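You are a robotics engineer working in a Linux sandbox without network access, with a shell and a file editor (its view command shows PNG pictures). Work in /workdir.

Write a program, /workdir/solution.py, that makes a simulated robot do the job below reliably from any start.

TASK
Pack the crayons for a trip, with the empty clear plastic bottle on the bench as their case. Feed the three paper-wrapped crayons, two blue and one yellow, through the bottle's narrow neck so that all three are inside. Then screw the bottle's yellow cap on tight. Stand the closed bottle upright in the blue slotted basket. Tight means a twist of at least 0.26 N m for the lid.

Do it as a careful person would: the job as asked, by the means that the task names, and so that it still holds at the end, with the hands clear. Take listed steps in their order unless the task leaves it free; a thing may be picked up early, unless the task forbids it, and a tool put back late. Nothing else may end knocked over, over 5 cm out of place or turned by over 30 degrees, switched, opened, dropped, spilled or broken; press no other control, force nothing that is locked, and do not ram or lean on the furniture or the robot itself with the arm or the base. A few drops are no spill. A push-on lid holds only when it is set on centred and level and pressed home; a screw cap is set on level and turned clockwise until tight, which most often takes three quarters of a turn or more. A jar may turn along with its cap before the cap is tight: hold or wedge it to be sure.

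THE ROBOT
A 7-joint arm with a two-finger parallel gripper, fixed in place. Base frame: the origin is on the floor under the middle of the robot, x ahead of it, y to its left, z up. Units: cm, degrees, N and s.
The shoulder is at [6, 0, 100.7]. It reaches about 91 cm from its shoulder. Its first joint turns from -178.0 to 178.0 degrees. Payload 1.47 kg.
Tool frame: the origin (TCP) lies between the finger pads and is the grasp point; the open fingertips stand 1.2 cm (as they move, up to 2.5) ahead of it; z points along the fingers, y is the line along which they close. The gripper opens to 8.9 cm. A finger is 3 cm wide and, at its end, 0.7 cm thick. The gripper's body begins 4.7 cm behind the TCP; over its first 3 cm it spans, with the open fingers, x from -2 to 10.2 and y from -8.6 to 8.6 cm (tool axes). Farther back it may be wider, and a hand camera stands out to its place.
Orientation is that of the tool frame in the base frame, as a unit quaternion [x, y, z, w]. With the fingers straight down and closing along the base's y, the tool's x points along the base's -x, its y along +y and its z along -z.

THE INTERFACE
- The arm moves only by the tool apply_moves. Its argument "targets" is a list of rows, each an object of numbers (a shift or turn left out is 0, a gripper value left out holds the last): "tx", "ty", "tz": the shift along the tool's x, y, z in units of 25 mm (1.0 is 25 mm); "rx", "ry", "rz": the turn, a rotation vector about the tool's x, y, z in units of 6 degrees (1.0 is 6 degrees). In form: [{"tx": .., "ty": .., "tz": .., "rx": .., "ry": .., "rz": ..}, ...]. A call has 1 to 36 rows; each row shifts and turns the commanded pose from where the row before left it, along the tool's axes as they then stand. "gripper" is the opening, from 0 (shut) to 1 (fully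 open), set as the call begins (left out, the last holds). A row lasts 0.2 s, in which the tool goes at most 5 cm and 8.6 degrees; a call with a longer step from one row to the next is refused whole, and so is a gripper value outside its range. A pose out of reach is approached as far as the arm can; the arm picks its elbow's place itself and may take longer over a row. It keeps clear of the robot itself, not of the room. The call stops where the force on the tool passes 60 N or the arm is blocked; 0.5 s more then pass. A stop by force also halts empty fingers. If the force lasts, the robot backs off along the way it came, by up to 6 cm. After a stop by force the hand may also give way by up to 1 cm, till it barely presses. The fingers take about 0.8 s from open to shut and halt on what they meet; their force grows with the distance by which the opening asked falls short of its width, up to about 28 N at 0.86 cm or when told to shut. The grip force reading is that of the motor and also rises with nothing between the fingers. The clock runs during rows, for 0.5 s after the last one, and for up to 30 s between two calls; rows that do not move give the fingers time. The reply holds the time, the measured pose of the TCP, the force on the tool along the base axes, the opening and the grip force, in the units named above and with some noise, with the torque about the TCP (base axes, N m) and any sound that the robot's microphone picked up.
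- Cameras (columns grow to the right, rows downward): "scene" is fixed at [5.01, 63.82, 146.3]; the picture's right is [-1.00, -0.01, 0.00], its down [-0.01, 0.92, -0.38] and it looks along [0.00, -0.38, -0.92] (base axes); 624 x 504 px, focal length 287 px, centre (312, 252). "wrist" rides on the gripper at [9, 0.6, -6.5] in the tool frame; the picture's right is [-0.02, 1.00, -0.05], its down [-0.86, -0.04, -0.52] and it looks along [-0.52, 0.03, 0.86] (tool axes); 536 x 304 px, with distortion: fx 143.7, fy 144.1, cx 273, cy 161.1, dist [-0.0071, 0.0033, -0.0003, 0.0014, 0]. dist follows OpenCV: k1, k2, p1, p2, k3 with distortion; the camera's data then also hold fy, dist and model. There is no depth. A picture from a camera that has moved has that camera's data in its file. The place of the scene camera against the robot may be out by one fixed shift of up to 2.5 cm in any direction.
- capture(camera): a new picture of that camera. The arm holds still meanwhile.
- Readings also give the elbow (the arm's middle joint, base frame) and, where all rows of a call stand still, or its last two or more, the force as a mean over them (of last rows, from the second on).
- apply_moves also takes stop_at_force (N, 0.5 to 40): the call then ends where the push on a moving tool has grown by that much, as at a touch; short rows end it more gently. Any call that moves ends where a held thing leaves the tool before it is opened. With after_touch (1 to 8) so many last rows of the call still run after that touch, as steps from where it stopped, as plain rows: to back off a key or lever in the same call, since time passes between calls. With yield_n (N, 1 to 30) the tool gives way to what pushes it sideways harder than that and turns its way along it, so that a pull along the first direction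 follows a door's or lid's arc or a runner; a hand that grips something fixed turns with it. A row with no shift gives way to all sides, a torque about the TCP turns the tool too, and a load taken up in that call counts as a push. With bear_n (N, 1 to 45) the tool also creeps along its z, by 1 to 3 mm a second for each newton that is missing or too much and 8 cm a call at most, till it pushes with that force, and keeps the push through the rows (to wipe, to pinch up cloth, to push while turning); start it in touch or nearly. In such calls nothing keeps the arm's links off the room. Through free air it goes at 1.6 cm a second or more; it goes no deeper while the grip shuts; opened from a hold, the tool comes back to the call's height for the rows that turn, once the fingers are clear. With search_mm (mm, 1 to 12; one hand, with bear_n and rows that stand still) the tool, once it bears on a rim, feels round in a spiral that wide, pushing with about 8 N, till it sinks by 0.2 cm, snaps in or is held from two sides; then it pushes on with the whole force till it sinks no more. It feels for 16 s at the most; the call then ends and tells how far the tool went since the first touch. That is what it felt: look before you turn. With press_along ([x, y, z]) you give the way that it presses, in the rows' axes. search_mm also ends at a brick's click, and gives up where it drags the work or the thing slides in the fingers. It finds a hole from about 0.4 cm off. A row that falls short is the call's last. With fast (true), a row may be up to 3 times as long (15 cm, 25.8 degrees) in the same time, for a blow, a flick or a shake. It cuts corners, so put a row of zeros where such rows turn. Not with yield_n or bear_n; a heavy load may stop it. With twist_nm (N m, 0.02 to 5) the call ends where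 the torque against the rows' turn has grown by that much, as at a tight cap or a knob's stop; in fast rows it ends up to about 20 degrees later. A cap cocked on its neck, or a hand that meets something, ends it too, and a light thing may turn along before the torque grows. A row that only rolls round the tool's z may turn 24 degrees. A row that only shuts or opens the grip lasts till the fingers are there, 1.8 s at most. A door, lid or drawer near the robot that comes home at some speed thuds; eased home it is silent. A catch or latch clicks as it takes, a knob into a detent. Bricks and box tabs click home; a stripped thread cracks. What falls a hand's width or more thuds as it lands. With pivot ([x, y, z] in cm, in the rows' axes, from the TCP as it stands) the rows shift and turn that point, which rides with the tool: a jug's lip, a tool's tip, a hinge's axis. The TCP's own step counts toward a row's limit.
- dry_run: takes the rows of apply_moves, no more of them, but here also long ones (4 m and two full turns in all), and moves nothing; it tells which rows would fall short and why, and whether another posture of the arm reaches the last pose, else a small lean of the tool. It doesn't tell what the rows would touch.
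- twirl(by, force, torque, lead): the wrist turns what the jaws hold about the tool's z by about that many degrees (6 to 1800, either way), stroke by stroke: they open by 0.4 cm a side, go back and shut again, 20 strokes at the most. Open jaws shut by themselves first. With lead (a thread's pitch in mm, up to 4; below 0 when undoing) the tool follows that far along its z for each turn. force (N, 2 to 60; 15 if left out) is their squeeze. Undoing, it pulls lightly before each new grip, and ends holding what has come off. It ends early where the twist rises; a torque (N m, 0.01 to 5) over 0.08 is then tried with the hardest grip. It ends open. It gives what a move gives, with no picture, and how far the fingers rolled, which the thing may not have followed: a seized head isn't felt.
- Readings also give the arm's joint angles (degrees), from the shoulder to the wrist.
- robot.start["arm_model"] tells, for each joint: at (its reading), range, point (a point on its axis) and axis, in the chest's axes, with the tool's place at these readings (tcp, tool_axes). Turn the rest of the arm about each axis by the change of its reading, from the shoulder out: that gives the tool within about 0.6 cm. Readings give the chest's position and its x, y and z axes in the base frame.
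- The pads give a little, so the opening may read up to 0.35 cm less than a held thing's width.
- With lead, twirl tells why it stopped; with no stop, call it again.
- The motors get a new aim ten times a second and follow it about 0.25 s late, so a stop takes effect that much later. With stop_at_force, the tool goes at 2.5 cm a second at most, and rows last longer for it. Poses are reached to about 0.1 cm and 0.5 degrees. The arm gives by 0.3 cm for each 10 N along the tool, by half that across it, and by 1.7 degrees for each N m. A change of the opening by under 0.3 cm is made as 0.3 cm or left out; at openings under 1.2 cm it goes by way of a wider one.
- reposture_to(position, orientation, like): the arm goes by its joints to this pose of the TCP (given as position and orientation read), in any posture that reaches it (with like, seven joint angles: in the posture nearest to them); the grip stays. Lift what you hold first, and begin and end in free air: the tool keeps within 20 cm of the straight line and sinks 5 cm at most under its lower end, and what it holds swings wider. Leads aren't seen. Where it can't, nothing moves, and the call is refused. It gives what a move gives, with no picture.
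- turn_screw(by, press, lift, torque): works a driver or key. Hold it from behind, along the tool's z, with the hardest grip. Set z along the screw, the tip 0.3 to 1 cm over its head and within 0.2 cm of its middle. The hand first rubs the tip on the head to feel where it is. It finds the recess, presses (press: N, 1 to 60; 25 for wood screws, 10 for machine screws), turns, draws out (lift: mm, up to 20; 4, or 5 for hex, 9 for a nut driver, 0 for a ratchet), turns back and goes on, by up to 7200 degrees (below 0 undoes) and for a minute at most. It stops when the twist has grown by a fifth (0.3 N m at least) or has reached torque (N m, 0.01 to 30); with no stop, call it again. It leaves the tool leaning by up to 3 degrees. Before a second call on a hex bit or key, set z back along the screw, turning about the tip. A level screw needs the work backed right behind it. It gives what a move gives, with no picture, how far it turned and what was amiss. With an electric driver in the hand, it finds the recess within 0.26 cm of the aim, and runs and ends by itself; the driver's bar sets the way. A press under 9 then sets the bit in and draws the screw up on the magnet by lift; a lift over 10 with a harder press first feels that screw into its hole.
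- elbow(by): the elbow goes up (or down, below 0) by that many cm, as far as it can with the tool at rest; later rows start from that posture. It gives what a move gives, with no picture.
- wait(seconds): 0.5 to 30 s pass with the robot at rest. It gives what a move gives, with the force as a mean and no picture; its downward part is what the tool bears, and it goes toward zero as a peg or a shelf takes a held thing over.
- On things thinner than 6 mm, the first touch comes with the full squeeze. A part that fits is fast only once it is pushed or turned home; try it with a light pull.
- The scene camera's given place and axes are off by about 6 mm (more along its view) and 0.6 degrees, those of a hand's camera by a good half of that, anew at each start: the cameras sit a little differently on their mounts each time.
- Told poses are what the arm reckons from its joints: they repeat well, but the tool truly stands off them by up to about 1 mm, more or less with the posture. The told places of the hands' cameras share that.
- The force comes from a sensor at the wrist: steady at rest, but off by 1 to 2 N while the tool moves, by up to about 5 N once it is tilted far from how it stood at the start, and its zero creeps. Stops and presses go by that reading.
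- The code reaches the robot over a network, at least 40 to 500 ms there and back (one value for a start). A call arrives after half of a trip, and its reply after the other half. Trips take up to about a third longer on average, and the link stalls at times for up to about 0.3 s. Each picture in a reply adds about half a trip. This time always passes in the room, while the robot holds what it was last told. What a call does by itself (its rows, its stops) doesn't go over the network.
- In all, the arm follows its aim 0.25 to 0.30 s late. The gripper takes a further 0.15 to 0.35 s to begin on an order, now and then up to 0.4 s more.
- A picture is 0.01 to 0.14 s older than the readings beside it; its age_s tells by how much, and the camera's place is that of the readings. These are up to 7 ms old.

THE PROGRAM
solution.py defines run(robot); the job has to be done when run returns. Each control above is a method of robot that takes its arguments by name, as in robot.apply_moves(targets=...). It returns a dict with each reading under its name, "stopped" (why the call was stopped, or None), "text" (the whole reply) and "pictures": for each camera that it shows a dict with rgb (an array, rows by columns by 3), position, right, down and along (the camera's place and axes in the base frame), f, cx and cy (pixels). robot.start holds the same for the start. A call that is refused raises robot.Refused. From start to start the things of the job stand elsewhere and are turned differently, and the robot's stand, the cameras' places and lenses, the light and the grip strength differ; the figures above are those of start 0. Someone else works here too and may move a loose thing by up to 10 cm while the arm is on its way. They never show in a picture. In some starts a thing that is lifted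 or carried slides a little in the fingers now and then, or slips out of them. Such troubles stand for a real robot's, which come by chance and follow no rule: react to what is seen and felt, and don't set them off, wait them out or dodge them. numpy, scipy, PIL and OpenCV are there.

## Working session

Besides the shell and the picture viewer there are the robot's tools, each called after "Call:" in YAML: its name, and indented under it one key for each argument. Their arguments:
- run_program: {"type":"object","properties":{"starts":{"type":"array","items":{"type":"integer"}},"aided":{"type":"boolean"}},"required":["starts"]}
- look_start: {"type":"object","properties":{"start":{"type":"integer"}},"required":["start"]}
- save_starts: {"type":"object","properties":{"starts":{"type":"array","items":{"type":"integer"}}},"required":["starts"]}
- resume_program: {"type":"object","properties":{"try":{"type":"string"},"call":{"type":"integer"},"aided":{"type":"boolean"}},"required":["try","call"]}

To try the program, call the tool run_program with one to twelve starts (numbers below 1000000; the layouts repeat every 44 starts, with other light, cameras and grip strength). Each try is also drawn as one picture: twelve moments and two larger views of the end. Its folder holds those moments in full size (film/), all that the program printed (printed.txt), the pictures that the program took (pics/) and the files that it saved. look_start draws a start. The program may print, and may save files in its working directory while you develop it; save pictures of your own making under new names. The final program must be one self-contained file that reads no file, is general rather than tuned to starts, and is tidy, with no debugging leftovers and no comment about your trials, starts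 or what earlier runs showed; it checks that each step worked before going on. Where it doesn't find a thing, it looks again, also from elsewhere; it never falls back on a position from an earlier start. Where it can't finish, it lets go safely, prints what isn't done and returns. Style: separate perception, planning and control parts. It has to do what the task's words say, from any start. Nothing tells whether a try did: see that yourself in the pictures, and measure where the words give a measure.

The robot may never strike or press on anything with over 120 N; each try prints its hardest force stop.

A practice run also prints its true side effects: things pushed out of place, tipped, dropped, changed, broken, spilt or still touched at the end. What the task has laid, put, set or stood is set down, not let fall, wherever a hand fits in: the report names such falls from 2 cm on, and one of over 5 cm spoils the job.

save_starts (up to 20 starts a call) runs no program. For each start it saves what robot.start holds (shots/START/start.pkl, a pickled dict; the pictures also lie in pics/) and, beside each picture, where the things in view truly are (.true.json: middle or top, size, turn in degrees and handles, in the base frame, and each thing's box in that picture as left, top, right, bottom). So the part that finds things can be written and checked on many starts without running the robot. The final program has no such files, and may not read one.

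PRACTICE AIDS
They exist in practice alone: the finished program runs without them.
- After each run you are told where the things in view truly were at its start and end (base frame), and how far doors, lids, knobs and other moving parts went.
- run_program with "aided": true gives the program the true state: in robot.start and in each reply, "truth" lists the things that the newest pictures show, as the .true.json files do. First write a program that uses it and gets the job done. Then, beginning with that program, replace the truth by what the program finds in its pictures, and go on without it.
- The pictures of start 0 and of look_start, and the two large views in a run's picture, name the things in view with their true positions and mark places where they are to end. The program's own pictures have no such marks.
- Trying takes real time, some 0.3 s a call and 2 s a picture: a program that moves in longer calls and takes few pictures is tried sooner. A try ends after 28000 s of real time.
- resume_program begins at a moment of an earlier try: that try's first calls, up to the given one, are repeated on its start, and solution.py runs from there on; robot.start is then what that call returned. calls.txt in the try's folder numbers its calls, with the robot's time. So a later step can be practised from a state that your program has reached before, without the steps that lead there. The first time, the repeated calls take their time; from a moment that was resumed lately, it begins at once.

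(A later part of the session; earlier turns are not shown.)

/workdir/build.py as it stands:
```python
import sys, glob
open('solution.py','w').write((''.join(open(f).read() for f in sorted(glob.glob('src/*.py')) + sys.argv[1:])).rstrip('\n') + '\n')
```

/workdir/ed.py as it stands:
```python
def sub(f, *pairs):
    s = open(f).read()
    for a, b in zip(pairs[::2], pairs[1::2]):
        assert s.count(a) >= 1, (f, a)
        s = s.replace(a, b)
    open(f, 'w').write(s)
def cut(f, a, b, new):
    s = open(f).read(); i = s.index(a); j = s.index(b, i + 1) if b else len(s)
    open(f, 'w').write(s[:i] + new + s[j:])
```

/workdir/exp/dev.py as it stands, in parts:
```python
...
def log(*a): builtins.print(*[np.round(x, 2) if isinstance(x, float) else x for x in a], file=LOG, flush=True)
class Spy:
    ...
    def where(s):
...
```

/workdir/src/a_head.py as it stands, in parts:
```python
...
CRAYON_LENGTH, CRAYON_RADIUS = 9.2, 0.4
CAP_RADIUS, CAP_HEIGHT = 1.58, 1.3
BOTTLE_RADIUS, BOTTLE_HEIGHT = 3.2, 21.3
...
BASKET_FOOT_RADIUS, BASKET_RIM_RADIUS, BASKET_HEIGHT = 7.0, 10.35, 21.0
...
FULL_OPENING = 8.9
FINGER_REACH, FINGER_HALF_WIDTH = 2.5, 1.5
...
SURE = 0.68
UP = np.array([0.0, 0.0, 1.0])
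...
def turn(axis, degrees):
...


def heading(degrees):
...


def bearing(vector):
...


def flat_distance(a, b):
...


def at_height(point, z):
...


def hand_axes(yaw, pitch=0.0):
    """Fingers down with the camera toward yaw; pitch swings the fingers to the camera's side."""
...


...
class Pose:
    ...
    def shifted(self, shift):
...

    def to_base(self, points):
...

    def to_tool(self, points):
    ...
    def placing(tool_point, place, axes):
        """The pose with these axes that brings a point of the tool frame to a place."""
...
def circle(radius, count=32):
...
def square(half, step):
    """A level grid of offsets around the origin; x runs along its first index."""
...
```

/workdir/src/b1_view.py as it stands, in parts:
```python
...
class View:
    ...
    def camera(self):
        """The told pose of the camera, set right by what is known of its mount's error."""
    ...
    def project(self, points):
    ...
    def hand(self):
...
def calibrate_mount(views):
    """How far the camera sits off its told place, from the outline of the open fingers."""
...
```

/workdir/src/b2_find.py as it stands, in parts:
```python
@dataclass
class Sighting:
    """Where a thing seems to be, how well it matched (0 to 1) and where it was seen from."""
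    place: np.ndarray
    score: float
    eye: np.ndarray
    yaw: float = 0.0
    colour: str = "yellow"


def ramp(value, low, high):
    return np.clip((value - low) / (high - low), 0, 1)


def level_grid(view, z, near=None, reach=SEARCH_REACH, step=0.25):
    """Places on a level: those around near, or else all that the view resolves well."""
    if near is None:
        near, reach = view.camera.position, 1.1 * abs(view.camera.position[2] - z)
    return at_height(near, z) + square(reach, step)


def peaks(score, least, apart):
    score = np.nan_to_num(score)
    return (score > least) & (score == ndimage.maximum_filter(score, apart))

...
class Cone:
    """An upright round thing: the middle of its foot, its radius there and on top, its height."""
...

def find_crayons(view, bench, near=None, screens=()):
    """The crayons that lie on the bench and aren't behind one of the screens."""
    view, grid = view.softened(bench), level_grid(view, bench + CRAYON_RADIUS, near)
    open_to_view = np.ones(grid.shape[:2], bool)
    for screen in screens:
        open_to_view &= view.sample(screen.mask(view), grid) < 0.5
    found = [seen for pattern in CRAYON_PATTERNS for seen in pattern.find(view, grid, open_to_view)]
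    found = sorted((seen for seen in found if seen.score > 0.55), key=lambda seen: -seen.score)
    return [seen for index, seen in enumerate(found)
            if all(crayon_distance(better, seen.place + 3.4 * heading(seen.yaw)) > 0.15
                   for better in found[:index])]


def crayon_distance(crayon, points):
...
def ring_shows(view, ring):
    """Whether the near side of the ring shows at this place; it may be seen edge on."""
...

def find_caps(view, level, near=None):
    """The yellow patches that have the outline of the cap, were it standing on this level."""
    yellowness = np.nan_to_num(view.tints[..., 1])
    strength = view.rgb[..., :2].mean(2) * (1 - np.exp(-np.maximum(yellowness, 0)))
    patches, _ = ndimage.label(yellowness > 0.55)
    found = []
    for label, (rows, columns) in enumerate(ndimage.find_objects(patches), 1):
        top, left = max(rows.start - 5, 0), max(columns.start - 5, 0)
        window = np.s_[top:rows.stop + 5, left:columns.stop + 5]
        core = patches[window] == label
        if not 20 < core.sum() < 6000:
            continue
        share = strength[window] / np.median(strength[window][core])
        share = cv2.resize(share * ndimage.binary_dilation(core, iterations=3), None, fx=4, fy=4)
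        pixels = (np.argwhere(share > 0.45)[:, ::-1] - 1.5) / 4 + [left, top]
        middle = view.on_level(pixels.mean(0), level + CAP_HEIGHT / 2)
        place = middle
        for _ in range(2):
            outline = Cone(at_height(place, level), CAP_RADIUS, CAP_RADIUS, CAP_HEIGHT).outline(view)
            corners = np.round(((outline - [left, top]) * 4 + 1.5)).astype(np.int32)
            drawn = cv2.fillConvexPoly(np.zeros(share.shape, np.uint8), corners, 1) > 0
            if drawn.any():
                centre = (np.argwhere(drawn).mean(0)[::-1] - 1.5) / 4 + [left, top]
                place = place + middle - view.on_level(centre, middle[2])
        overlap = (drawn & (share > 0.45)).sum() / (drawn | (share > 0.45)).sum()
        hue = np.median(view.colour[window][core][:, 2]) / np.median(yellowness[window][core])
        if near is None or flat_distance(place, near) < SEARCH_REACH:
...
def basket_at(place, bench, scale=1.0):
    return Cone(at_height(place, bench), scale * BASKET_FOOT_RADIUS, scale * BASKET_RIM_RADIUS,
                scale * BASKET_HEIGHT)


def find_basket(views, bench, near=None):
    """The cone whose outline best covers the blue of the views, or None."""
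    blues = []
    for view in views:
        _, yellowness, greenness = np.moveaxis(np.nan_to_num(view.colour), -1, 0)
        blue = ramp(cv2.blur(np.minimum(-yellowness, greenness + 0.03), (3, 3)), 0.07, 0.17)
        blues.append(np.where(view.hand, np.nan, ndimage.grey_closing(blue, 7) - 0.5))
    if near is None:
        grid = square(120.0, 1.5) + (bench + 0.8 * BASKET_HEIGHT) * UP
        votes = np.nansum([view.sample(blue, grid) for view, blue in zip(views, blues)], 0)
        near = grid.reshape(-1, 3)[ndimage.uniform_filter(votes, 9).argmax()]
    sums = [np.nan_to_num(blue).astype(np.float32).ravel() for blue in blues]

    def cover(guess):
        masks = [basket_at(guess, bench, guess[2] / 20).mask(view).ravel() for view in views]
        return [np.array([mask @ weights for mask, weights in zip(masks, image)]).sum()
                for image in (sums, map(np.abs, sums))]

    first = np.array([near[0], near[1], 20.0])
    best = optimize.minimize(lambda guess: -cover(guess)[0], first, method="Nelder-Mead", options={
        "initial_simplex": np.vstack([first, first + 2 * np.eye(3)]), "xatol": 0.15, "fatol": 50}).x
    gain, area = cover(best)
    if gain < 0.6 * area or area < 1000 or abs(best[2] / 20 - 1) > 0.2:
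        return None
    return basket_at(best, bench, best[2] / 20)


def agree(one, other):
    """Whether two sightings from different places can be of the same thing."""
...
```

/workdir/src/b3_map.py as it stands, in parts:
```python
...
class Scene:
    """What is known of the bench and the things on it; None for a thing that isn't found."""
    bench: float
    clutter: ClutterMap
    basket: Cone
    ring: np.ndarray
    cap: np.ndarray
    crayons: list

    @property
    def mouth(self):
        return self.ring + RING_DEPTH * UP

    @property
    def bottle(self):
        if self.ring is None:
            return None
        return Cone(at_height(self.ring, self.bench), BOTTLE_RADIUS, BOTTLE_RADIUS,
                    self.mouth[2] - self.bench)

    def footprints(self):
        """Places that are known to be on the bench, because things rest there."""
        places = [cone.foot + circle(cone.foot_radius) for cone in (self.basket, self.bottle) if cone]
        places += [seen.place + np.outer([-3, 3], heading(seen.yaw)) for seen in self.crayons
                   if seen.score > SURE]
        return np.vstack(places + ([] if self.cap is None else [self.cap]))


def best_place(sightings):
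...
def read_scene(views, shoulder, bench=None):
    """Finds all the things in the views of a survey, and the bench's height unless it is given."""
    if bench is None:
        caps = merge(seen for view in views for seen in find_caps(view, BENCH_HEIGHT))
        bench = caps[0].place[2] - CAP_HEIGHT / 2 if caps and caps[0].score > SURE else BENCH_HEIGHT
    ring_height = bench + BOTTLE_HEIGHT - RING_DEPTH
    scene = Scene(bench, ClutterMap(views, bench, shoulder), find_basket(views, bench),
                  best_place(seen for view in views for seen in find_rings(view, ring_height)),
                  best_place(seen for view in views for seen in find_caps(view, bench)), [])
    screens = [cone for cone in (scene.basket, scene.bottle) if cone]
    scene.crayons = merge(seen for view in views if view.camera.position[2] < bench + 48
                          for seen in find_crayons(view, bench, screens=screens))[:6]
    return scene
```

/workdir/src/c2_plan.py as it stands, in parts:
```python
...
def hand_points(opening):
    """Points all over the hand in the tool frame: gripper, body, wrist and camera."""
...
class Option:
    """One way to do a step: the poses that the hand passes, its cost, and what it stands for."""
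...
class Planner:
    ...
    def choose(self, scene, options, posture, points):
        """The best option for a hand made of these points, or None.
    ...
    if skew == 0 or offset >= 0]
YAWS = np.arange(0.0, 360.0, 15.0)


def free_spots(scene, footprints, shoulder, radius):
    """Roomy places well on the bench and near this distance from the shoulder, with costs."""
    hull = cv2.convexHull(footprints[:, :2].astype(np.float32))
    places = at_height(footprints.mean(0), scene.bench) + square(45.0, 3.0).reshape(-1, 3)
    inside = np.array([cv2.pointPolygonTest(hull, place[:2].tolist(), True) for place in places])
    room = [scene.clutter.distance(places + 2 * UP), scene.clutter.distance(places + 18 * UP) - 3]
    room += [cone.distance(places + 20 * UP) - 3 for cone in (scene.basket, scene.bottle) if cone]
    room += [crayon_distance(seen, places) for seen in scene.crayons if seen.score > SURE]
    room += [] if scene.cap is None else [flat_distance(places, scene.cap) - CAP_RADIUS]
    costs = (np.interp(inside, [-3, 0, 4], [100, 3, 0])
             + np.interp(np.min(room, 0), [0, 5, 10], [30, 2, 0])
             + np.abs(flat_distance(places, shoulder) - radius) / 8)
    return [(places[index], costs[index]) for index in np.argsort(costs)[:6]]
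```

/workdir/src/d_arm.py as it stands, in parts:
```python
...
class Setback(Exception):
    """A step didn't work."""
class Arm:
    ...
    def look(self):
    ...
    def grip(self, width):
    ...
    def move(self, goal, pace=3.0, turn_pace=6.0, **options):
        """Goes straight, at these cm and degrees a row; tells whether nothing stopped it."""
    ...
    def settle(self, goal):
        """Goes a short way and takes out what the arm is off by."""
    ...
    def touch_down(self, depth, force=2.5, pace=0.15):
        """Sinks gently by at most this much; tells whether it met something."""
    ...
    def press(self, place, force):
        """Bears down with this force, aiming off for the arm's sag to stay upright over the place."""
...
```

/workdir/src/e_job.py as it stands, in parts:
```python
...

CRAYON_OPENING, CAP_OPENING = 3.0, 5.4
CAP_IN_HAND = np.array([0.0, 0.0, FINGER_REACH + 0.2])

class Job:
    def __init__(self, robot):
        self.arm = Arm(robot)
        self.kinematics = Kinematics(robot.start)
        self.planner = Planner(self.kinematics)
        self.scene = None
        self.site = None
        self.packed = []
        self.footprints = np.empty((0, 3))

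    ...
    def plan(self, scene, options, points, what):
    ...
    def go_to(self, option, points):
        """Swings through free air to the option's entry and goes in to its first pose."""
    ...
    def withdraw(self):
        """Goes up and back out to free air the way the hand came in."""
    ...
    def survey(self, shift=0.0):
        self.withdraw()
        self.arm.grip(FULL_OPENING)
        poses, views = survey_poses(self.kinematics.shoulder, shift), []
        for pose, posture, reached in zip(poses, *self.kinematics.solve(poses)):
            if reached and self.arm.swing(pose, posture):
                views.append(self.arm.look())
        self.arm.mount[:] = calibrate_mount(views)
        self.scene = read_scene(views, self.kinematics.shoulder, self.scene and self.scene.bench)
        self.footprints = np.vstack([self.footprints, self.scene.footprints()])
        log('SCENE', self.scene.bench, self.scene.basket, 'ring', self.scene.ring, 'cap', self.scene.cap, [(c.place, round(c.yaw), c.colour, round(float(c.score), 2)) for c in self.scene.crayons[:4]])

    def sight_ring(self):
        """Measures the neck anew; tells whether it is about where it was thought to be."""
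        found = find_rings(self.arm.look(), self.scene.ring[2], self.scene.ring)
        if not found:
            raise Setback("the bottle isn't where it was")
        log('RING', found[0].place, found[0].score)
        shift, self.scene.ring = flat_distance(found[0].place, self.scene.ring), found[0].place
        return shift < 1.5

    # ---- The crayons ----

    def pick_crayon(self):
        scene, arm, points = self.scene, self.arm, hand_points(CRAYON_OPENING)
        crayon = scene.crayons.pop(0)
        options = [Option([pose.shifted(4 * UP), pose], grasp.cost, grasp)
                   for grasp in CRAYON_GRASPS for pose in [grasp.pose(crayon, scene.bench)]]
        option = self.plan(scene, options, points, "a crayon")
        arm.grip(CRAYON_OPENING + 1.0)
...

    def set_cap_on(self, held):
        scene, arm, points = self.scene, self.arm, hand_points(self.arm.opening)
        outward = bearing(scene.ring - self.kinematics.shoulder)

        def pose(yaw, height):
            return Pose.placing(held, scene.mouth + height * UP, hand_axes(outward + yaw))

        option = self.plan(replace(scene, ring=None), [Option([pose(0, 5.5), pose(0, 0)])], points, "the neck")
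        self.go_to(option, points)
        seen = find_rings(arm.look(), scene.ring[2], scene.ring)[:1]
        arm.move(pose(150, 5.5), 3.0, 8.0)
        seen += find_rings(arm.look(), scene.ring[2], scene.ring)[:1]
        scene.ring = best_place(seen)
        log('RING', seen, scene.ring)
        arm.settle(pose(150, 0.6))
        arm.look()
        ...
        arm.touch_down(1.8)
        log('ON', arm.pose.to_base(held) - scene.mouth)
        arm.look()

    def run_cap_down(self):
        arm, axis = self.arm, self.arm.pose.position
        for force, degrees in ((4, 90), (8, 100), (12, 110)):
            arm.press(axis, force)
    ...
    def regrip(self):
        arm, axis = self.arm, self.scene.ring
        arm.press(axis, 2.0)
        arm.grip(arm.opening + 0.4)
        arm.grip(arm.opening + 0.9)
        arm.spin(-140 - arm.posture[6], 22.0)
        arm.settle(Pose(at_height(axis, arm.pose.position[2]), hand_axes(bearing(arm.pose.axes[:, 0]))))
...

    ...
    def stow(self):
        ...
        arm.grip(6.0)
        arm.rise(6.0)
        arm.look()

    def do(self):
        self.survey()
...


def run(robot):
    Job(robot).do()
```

```bash
cd /workdir && python3 - <<'E'
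from ed import *
cut('src/b2_find.py','@dataclass\nclass Cone','def find_crayons','''@dataclass
class Vessel:
    """An upright round thing: the middle of its foot, and its radii at some heights above it."""
    foot: np.ndarray
    heights: tuple
    radii: tuple

    def outline(self, view):
        rims = self.foot + np.vstack([circle(r) + h * UP for h, r in zip(self.heights, self.radii)])
        ahead = view.camera.to_tool(rims)[:, 2] > 0.01
        return cv2.convexHull(view.project(rims[ahead] if ahead.any() else rims).astype(np.float32))

    def mask(self, view):
        corners = np.round(self.outline(view) * 16).astype(np.int32)
        return cv2.fillConvexPoly(np.zeros(view.hand.shape, np.float32), corners, 1.0, shift=4)

    def distance(self, points):
        rise = points[..., 2] - self.foot[2]
        beside = flat_distance(points, self.foot) - np.interp(rise, self.heights, self.radii)
        above = rise - self.heights[-1]
        return np.where((beside > 0) & (above > 0), np.hypot(beside, above), np.maximum(beside, above))


''')
sub('src/b2_find.py',"def find_caps(view, level, near=None):","def find_caps(view, level, near=None, height=CAP_HEIGHT):",
"level + CAP_HEIGHT / 2)","level + height / 2)",
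"Cone(at_height(place, level), CAP_RADIUS, CAP_RADIUS, CAP_HEIGHT)","Vessel(at_height(place, level), (0, height), (CAP_RADIUS,) * 2)",
"""Cone(at_height(place, bench), scale * BASKET_FOOT_RADIUS, scale * BASKET_RIM_RADIUS,
                scale * BASKET_HEIGHT)""","""Vessel(at_height(place, bench), (0, scale * BASKET_HEIGHT),
                  (scale * BASKET_FOOT_RADIUS, scale * BASKET_RIM_RADIUS))""",
"return basket_at(best, bench, best[2] / 20)","return basket_at(best, bench, max(best[2] / 20, 1.0))",
"seen.score > 0.55)","seen.score > 0.48)")
sub('src/b3_map.py',"basket: Cone","basket: Vessel",
"""        return Cone(at_height(self.ring, self.bench), BOTTLE_RADIUS, BOTTLE_RADIUS,
                    self.mouth[2] - self.bench)""","""        top = self.mouth[2] - self.bench
        return Vessel(at_height(self.ring, self.bench), (0, top - 6.5, top - 2, top),
                      (BOTTLE_RADIUS, BOTTLE_RADIUS, CAP_RADIUS, CAP_RADIUS))""",
"[cone.foot + circle(cone.foot_radius) for cone in (self.basket, self.bottle) if cone]","[vessel.foot + circle(vessel.radii[0]) for vessel in self.vessels]",
"    def footprints","""    @property
    def vessels(self):
        return [vessel for vessel in (self.basket, self.bottle) if vessel]

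    def footprints""",
"    screens = [cone for cone in (scene.basket, scene.bottle) if cone]\n","","screens=screens","screens=scene.vessels")
cut('src/c2_plan.py','@dataclass\nclass CrayonGrasp',None,'''YAWS = np.arange(0.0, 360.0, 15.0)
HOVER = 4.0


def pinch_pose(place, yaw, pitch):
    """The pose in which the lowest edge or corner of the fingers is at this place."""
    corner = np.array([-FINGER_HALF_WIDTH * np.sign(pitch), 0.0, FINGER_REACH])
    return Pose.placing(corner, place, hand_axes(yaw, pitch))


@dataclass
class CrayonGrasp:
    """A pinch behind a crayon's middle, with the fingers leaning toward its free end."""
    flip: int
    pitch: float
    offset: float
    skew: float

    @property
    def final(self):
        """Whether the crayon can go into the bottle from this hold, or has to be laid down again."""
        return abs(self.skew) <= 20 and self.pitch >= 20 and self.offset > 1

    @property
    def cost(self):
        return (abs(self.pitch - 35) / 15 + abs(self.offset - 2.0) / 2 + 0.3 * self.flip
                + abs(self.skew) / 8 + (0 if self.final else 4))

    def pose(self, crayon, bench):
        yaw = crayon.yaw + 180 * self.flip
        place = at_height(crayon.place - self.offset * heading(yaw), bench)
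        return pinch_pose(place, yaw + self.skew, self.pitch)


@dataclass
class CapGrasp:
    """A pinch across the cap; it can be screwed on only from a hold straight from above."""
    yaw: float
    pitch: float

    @property
    def final(self):
        return self.pitch == 0

    @property
    def cost(self):
        return 0 if self.final else 4 + abs(self.pitch) / 50

    def pose(self, cap, bench):
        back = np.sign(self.pitch) * np.interp(abs(self.pitch), [12, 25, 50], [1.3, 0.5, 0.0])
        return pinch_pose(at_height(cap - back * heading(self.yaw), bench + 0.2), self.yaw, self.pitch)


CRAYON_GRASPS = [CrayonGrasp(flip, pitch, offset, skew) for flip, pitch, offset, skew in product(
    (0, 1), (0.0, 12.0, 25.0, 35.0, 45.0, 55.0), (2.0, 0.0, -2.0), (0, -20, 20, -40, 40, -60, 60))]
CAP_GRASPS = [CapGrasp(*angles) for angles in product(YAWS, (0.0, -12.0, 12.0, 25.0, 38.0, 50.0))]


def free_spots(scene, footprints, shoulder, near):
    """Roomy places well on the bench and in easy reach, best near this place, with their costs."""
    hull = cv2.convexHull(footprints[:, :2].astype(np.float32))
    places = at_height(footprints.mean(0), scene.bench) + square(48.0, 3.0).reshape(-1, 3)
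    inside = np.array([cv2.pointPolygonTest(hull, place[:2].tolist(), True) for place in places])
    room = [scene.clutter.distance(places + 2 * UP) + 3, scene.clutter.distance(places + 16 * UP)]
    room += [vessel.distance(places + 14 * UP) for vessel in scene.vessels]
    room += [crayon_distance(seen, places) + 3 for seen in scene.crayons if seen.score > SURE]
    room += [] if scene.cap is None else [flat_distance(places, scene.cap) + 1]
    costs = (np.interp(inside, [-3, 0, 4], [60, 3, 0])
             + np.interp(np.min(room, 0), [3, 8, 12], [30, 3, 0])
             + 5 * ramp(np.abs(flat_distance(places, shoulder) - 48), 8, 30)
             + flat_distance(places, near) / 15)
    return [(places[index], costs[index]) for index in np.argsort(costs)[:10]]


def poses_between(first, last, count):
    twist = Rotation.from_matrix(first.axes.T @ last.axes).as_rotvec()
    return [Pose(first.position + share * (last.position - first.position),
                 first.axes @ Rotation.from_rotvec(share * twist).as_matrix())
            for share in np.linspace(0, 1, count)]


''')
cut('src/e_job.py','CRAYON_OPENING, CAP','class Job','''CRAYON_OPENING, CAP_OPENING = 3.0, 5.0


@dataclass
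class Hold:
    """A thing in the fingers: the grasp, its width, and the point of it that leads (tool frame)."""
    thing: str
    grasp: object
    width: float
    lead: np.ndarray
    colour: str = "yellow"

    @property
    def points(self):
        return np.vstack([hand_points(self.width), self.lead])


''')
sub('src/e_job.py',"        self.packed = []\n","        self.hold = None\n        self.packed = []\n        self.capped = self.tight = self.stowed = False\n",
"""        self.arm.grip(FULL_OPENING)
        poses""","""        if self.hold is None:
            self.arm.grip(FULL_OPENING)
        poses""","        self.arm.mount[:] = calibrate_mount(views)\n","        if self.scene is None:\n            self.arm.mount[:] = calibrate_mount(views)\n")
cut('src/e_job.py','    # ---- The crayons ----','    def set_cap_on','''    def check_hold(self):
        if abs(self.arm.opening - self.hold.width) > 0.3:
            raise Setback(f"the {self.hold.thing} slipped")

    def lay_down(self):
        """Lays what is held on a free spot; it stays low on the way if it is low now."""
        scene, arm, hold = self.scene, self.arm, self.hold
        spots = free_spots(scene, self.footprints, self.kinematics.shoulder, arm.pose.position)
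        rests = [(pinch_pose(spot + 0.1 * UP, yaw, hold.grasp.pitch), cost)
                 for (spot, cost), yaw in product(spots, bearing(arm.pose.axes[:, 0]) + YAWS[::2])]
        points, option = hand_points(hold.width + 1.5), None
        if arm.pose.position[2] < scene.bench + 10:
            options = [Option(poses_between(rest.shifted(lift * UP), arm.pose.shifted(lift * UP), 7)
                              + [rest], cost + lift / 4, rest)
                       for (rest, cost), lift in product(rests, (1.5, 7.0))
                       if rest.axes[:, 1] @ arm.pose.axes[:, 1] > -0.1]
            option = self.planner.choose(scene, options, arm.posture, points)
            log('LOW', option and option.cost)
        if option and option.cost < 25:
            arm.move(option.poses[-2], 0.6)
            self.site = option
            arm.move(option.poses[0], 1.5, 5.0)
        else:
            options = [Option([rest.shifted(HOVER * UP), rest], cost, rest) for rest, cost in rests]
            option = self.plan(scene, options, points, "a free spot")
            self.go_to(option, hold.points)
        arm.touch_down(arm.pose.position[2] - option.label.position[2] + 0.3, pace=0.25)
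        arm.grip(arm.opening + 0.4)
        arm.grip(arm.opening + 1.2)
        self.hold = None
        arm.rise(HOVER)
        arm.grip(CAP_OPENING)
        view, near = arm.look(), arm.pose.to_base(hold.lead)
        if hold.thing == "cap":
            scene.cap = best_place(find_caps(view, scene.bench, near))
        else:
            scene.crayons[:0] = [seen for seen in find_crayons(view, scene.bench, near, scene.vessels)
                                 if flat_distance(seen.place, near) < 7][:1]

    # ---- The crayons ----

    def pick_crayon(self):
        scene, arm, points = self.scene, self.arm, hand_points(CRAYON_OPENING + 0.5)
        if not scene.crayons:
            raise Setback("a crayon isn't to be seen")
        crayon = scene.crayons.pop(0)
        options = [Option([pose.shifted(HOVER * UP), pose], grasp.cost, grasp)
                   for grasp in CRAYON_GRASPS for pose in [grasp.pose(crayon, scene.bench)]]
        option = self.plan(scene, options, points, "a crayon")
        self.withdraw()
        arm.grip(CRAYON_OPENING + 1.0)
        self.go_to(option, points)
        found = [seen for seen in find_crayons(arm.look(), scene.bench, crayon.place)
                 if agree(seen, crayon)]
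        if not found:
            raise Setback("a crayon isn't where it was")
        crayon = replace(found[0], yaw=crayon.yaw + (found[0].yaw - crayon.yaw + 90) % 180 - 90)
        log('CRAYON', crayon.place, crayon.yaw, crayon.score)
        grasp = option.label
        arm.move(grasp.pose(crayon, scene.bench + 0.9), 1.0, gripper=CRAYON_OPENING / FULL_OPENING)
        touched = arm.touch_down(2.0)
        level = arm.pose.to_base(points)[:, 2].min()
        if not touched or abs(level - scene.bench) > 0.6:
            raise Setback("the fingers didn't get down to the bench")
        scene.bench = level
        log('BENCH', scene.bench)
        arm.rise(0.06)
        arm.grip(0.0)
        if not 0.5 < arm.opening < 1.2:
            arm.grip(CRAYON_OPENING)
            raise Setback("the fingers missed a crayon")
        reach = grasp.offset + CRAYON_LENGTH / 2
        end = (crayon.place - grasp.offset * heading(crayon.yaw + 180 * grasp.flip)
               + reach * heading(bearing(arm.pose.axes[:, 0])))
        lead = arm.pose.to_tool(at_height(end, scene.bench + CRAYON_RADIUS)) * [1, 0, 1]
        self.hold = Hold("crayon", grasp, arm.opening, lead, crayon.colour)
        log('HOLD', lead - 4.6 * turn("y", -grasp.pitch)[:, 0])
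        arm.look()

    def feed_crayon(self):
        scene, arm, hold = self.scene, self.arm, self.hold
        pitch = hold.grasp.pitch
        depth = CRAYON_LENGTH / 2 + hold.grasp.offset - 3.0 * np.cos(np.radians(pitch)) - 0.8

        def poses(yaw):
            return [Pose.placing(hold.lead, scene.mouth + height * UP, hand_axes(yaw, pitch - 90 + lean))
                    for height, lean in ((5.0, 60 - pitch), (1.5, 0.0), (-depth, 0.0))]

        option = self.plan(replace(scene, ring=None), [Option(poses(yaw), 0.0, yaw) for yaw in YAWS],
                           hold.points, "the bottle")
        self.go_to(option, hold.points)
        self.check_hold()
        if not self.sight_ring():
            return
        arm.move(poses(option.label)[1], 1.0, 5.0)
        self.check_hold()
        arm.look()
        if arm.touch_down(depth + 1.5, 2.5, 0.3):
            raise Setback("a crayon caught on the neck")
        if not ring_shows(arm.look(), scene.ring):
            raise Setback("the bottle isn't under the crayon")
        arm.grip(2.2)
        self.hold = None
        self.packed.append(hold.colour)
        arm.look()
        arm.move(poses(option.label)[1], 1.0, 5.0)
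        arm.move(poses(option.label)[0], 1.0, 5.0)

    # ---- The cap ----

    def pick_cap(self):
        scene, arm, points = self.scene, self.arm, hand_points(CAP_OPENING)
        if scene.cap is None:
            raise Setback("the cap isn't to be seen")
        options = [Option([pose.shifted(HOVER * UP), pose], grasp.cost, grasp)
                   for grasp in CAP_GRASPS for pose in [grasp.pose(scene.cap, scene.bench)]]
        option = self.plan(replace(scene, cap=None), options, points, "the cap")
        self.withdraw()
        arm.grip(CAP_OPENING)
        self.go_to(option, points)
        cap = best_place(find_caps(arm.look(), scene.bench, scene.cap))
        log('CAP', cap)
        if cap is None or flat_distance(cap, scene.cap) > 1.5:
            raise Setback("the cap isn't where it was")
        arm.settle(option.label.pose(cap, scene.bench + 1.6))
        arm.touch_down(1.6, pace=0.3)
        arm.grip(0.0)
        if abs(arm.opening - 2 * CAP_RADIUS) > 0.4:
            arm.grip(CAP_OPENING)
            raise Setback("the fingers missed the cap")
        lead = arm.pose.to_tool(at_height(cap, scene.bench)) * [1, 0, 1]
        self.hold, scene.cap = Hold("cap", option.label, arm.opening, lead), None
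        log('HOLD', lead)
        arm.look()

''')
sub('src/e_job.py',"def set_cap_on(self, held):\n","def set_cap_on(self):\n        held = self.hold.lead\n","        log('ON', arm.pose.to_base(held) - scene.mouth)\n        arm.look()\n","        log('ON', arm.pose.to_base(held) - scene.mouth)\n        arm.look()\n        self.run_cap_down()\n        log('DOWN', arm.pose.to_base(held) - scene.mouth)\n        self.hold, self.capped = None, True\n",
"        arm.press(axis, 2.0)\n\n    def stow","        arm.press(axis, 2.0)\n        self.tight = True\n\n    def stow","        arm.rise(6.0)\n        arm.look()\n","        arm.rise(6.0)\n        arm.look()\n        self.stowed = True\n")
cut('src/e_job.py',"    def do(self):","def run(",'''    def next_step(self):
        if self.hold and not self.hold.grasp.final:
            return self.lay_down
        if self.hold:
            return self.feed_crayon if self.hold.thing == "crayon" else self.set_cap_on
        if len(self.packed) < 3:
            return self.pick_crayon
        if not self.capped:
            return self.pick_cap
        return self.stow if self.tight else self.tighten

    def do(self):
        self.survey()
        setbacks = 0
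        for _ in range(30):
            if self.stowed:
                break
            try:
                self.next_step()()
            except Setback as setback:
                log('SETBACK', setback)
                self.arm.look()
                setbacks += 1
                if setbacks > 2:
                    return
                if self.hold and self.arm.opening < 0.4:
                    self.hold = None
                self.survey((-1) ** setbacks * 6.0)


''')
E
python3 build.py exp/dev.py
```

```text
(no output)
```

Call:
run_program:
  starts: [0]
  aided: true

```text
start 0: the program ran to its end; ended at 264 s after 197 calls; force stops 0; side effects: none; picture: runs/017_start0/film.png
truly, at the start (base frame, cm): crayon middle [16.7, 66.3, 76.3], turned 179.0 degrees; bottle top [31.7, 35.3, 76.3], turned -170.0 degrees; crayon middle [7.4, 58.5, 76.3], turned -131.0 degrees; crayon middle [21.2, 41.7, 76.3], turned 116.0 degrees; water bottle middle [31.7, 35.3, 86.6], turned -170.0 degrees
truly, at the end (base frame, cm): bottle top [31.7, 35.4, 76.3], turned -170.0 degrees; crayon middle [32.5, 34.6, 80.5], turned 36.0 degrees; water bottle middle [31.7, 35.4, 86.6], turned -170.0 degrees
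```

```bash
cd /workdir && sed -n '/PLAN the cap/,$p' runs/017_start0/log.txt | cut -c1-150
```

```text
(no output)
```

```bash
cd /workdir && grep -E "SETBACK|PLAN|SCENE" runs/017_start0/log.txt | cut -c1-400 && wc -l src/*.py
```

```text
SCENE 76.01 Vessel(foot=array([54.95, 45.22, 76.01]), heights=(0, 21.0), radii=(7.0, 10.35)) ring [31.52 35.49 96.02] cap [41.46 39.69 76.66] [(array([16.46, 66.25, 76.5 ]), 178, 'blue', 0.92), (array([20.81, 41.67, 76.26]), 115, 'blue', 0.89), (array([ 7.27, 58.58, 76.91]), 231, 'yellow', 0.77), (array([61.64, -0.37, 76.41]), 128, 'yellow', 0.54)]
PLAN a crayon CrayonGrasp(flip=1, pitch=35.0, offset=2.0, skew=0) 1.61 [102.    25.06  -7.67  70.18 -31.47  89.73  98.42]
PLAN the bottle 330.0 0.15 [39.3  -1.89 -0.27 95.22 28.08 97.38 70.04]
PLAN a crayon CrayonGrasp(flip=1, pitch=35.0, offset=2.0, skew=0) 0.9 [ 85.04  22.09  -2.43  69.77 -19.32 117.22 142.93]
PLAN the bottle 285.0 0.14 [ 45.57 -19.85  -3.03 117.22  27.04  69.93 111.02]
PLAN a crayon CrayonGrasp(flip=1, pitch=45.0, offset=2.0, skew=0) 2.99 [106.86  -4.25  -6.81 115.75 -48.14  46.33  76.29]
PLAN the bottle 270.0 0.29 [ 48.19 -25.71  -3.51 122.99  21.87  62.46 128.01]
SETBACK the hand has no clear way to the cap
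SCENE 75.97 Vessel(foot=array([54.99, 45.2 , 75.97]), heights=(0, 21.0), radii=(7.0, 10.35)) ring [31.56 35.47 96.03] cap [41.46 39.72 76.62] [(array([21.2 , 90.2 , 76.37]), 249, 'blue', 0.56), (array([52.57, 84.52, 77.02]), 358, 'yellow', 0.53), (array([62.71,  0.14, 76.37]), 112, 'blue', 0.53), (array([54.86, 12.07, 74.15]), 227, 'yellow', 0.53)]
SETBACK the hand has no clear way to the cap
SCENE 75.97 Vessel(foot=array([54.96, 45.2 , 75.97]), heights=(0, 21.0), radii=(7.0, 10.35)) ring [31.56 35.48 96.1 ] cap [41.51 39.7  76.77] [(array([52.74, 84.59, 76.43]), 359, 'yellow', 0.57), (array([40.57, 35.98, 76.37]), 93, 'yellow', 0.54), (array([72.05, 88.7 , 76.37]), 201, 'yellow', 0.5), (array([69.1 , 26.84, 76.37]), 237, 'yellow', 0.49)]
SETBACK the hand has no clear way to the cap
  116 src/a_head.py
  111 src/b1_view.py
  269 src/b2_find.py
   87 src/b3_map.py
   64 src/c1_kin.py
  213 src/c2_plan.py
  114 src/d_arm.py
  334 src/e_job.py
 1308 total
```

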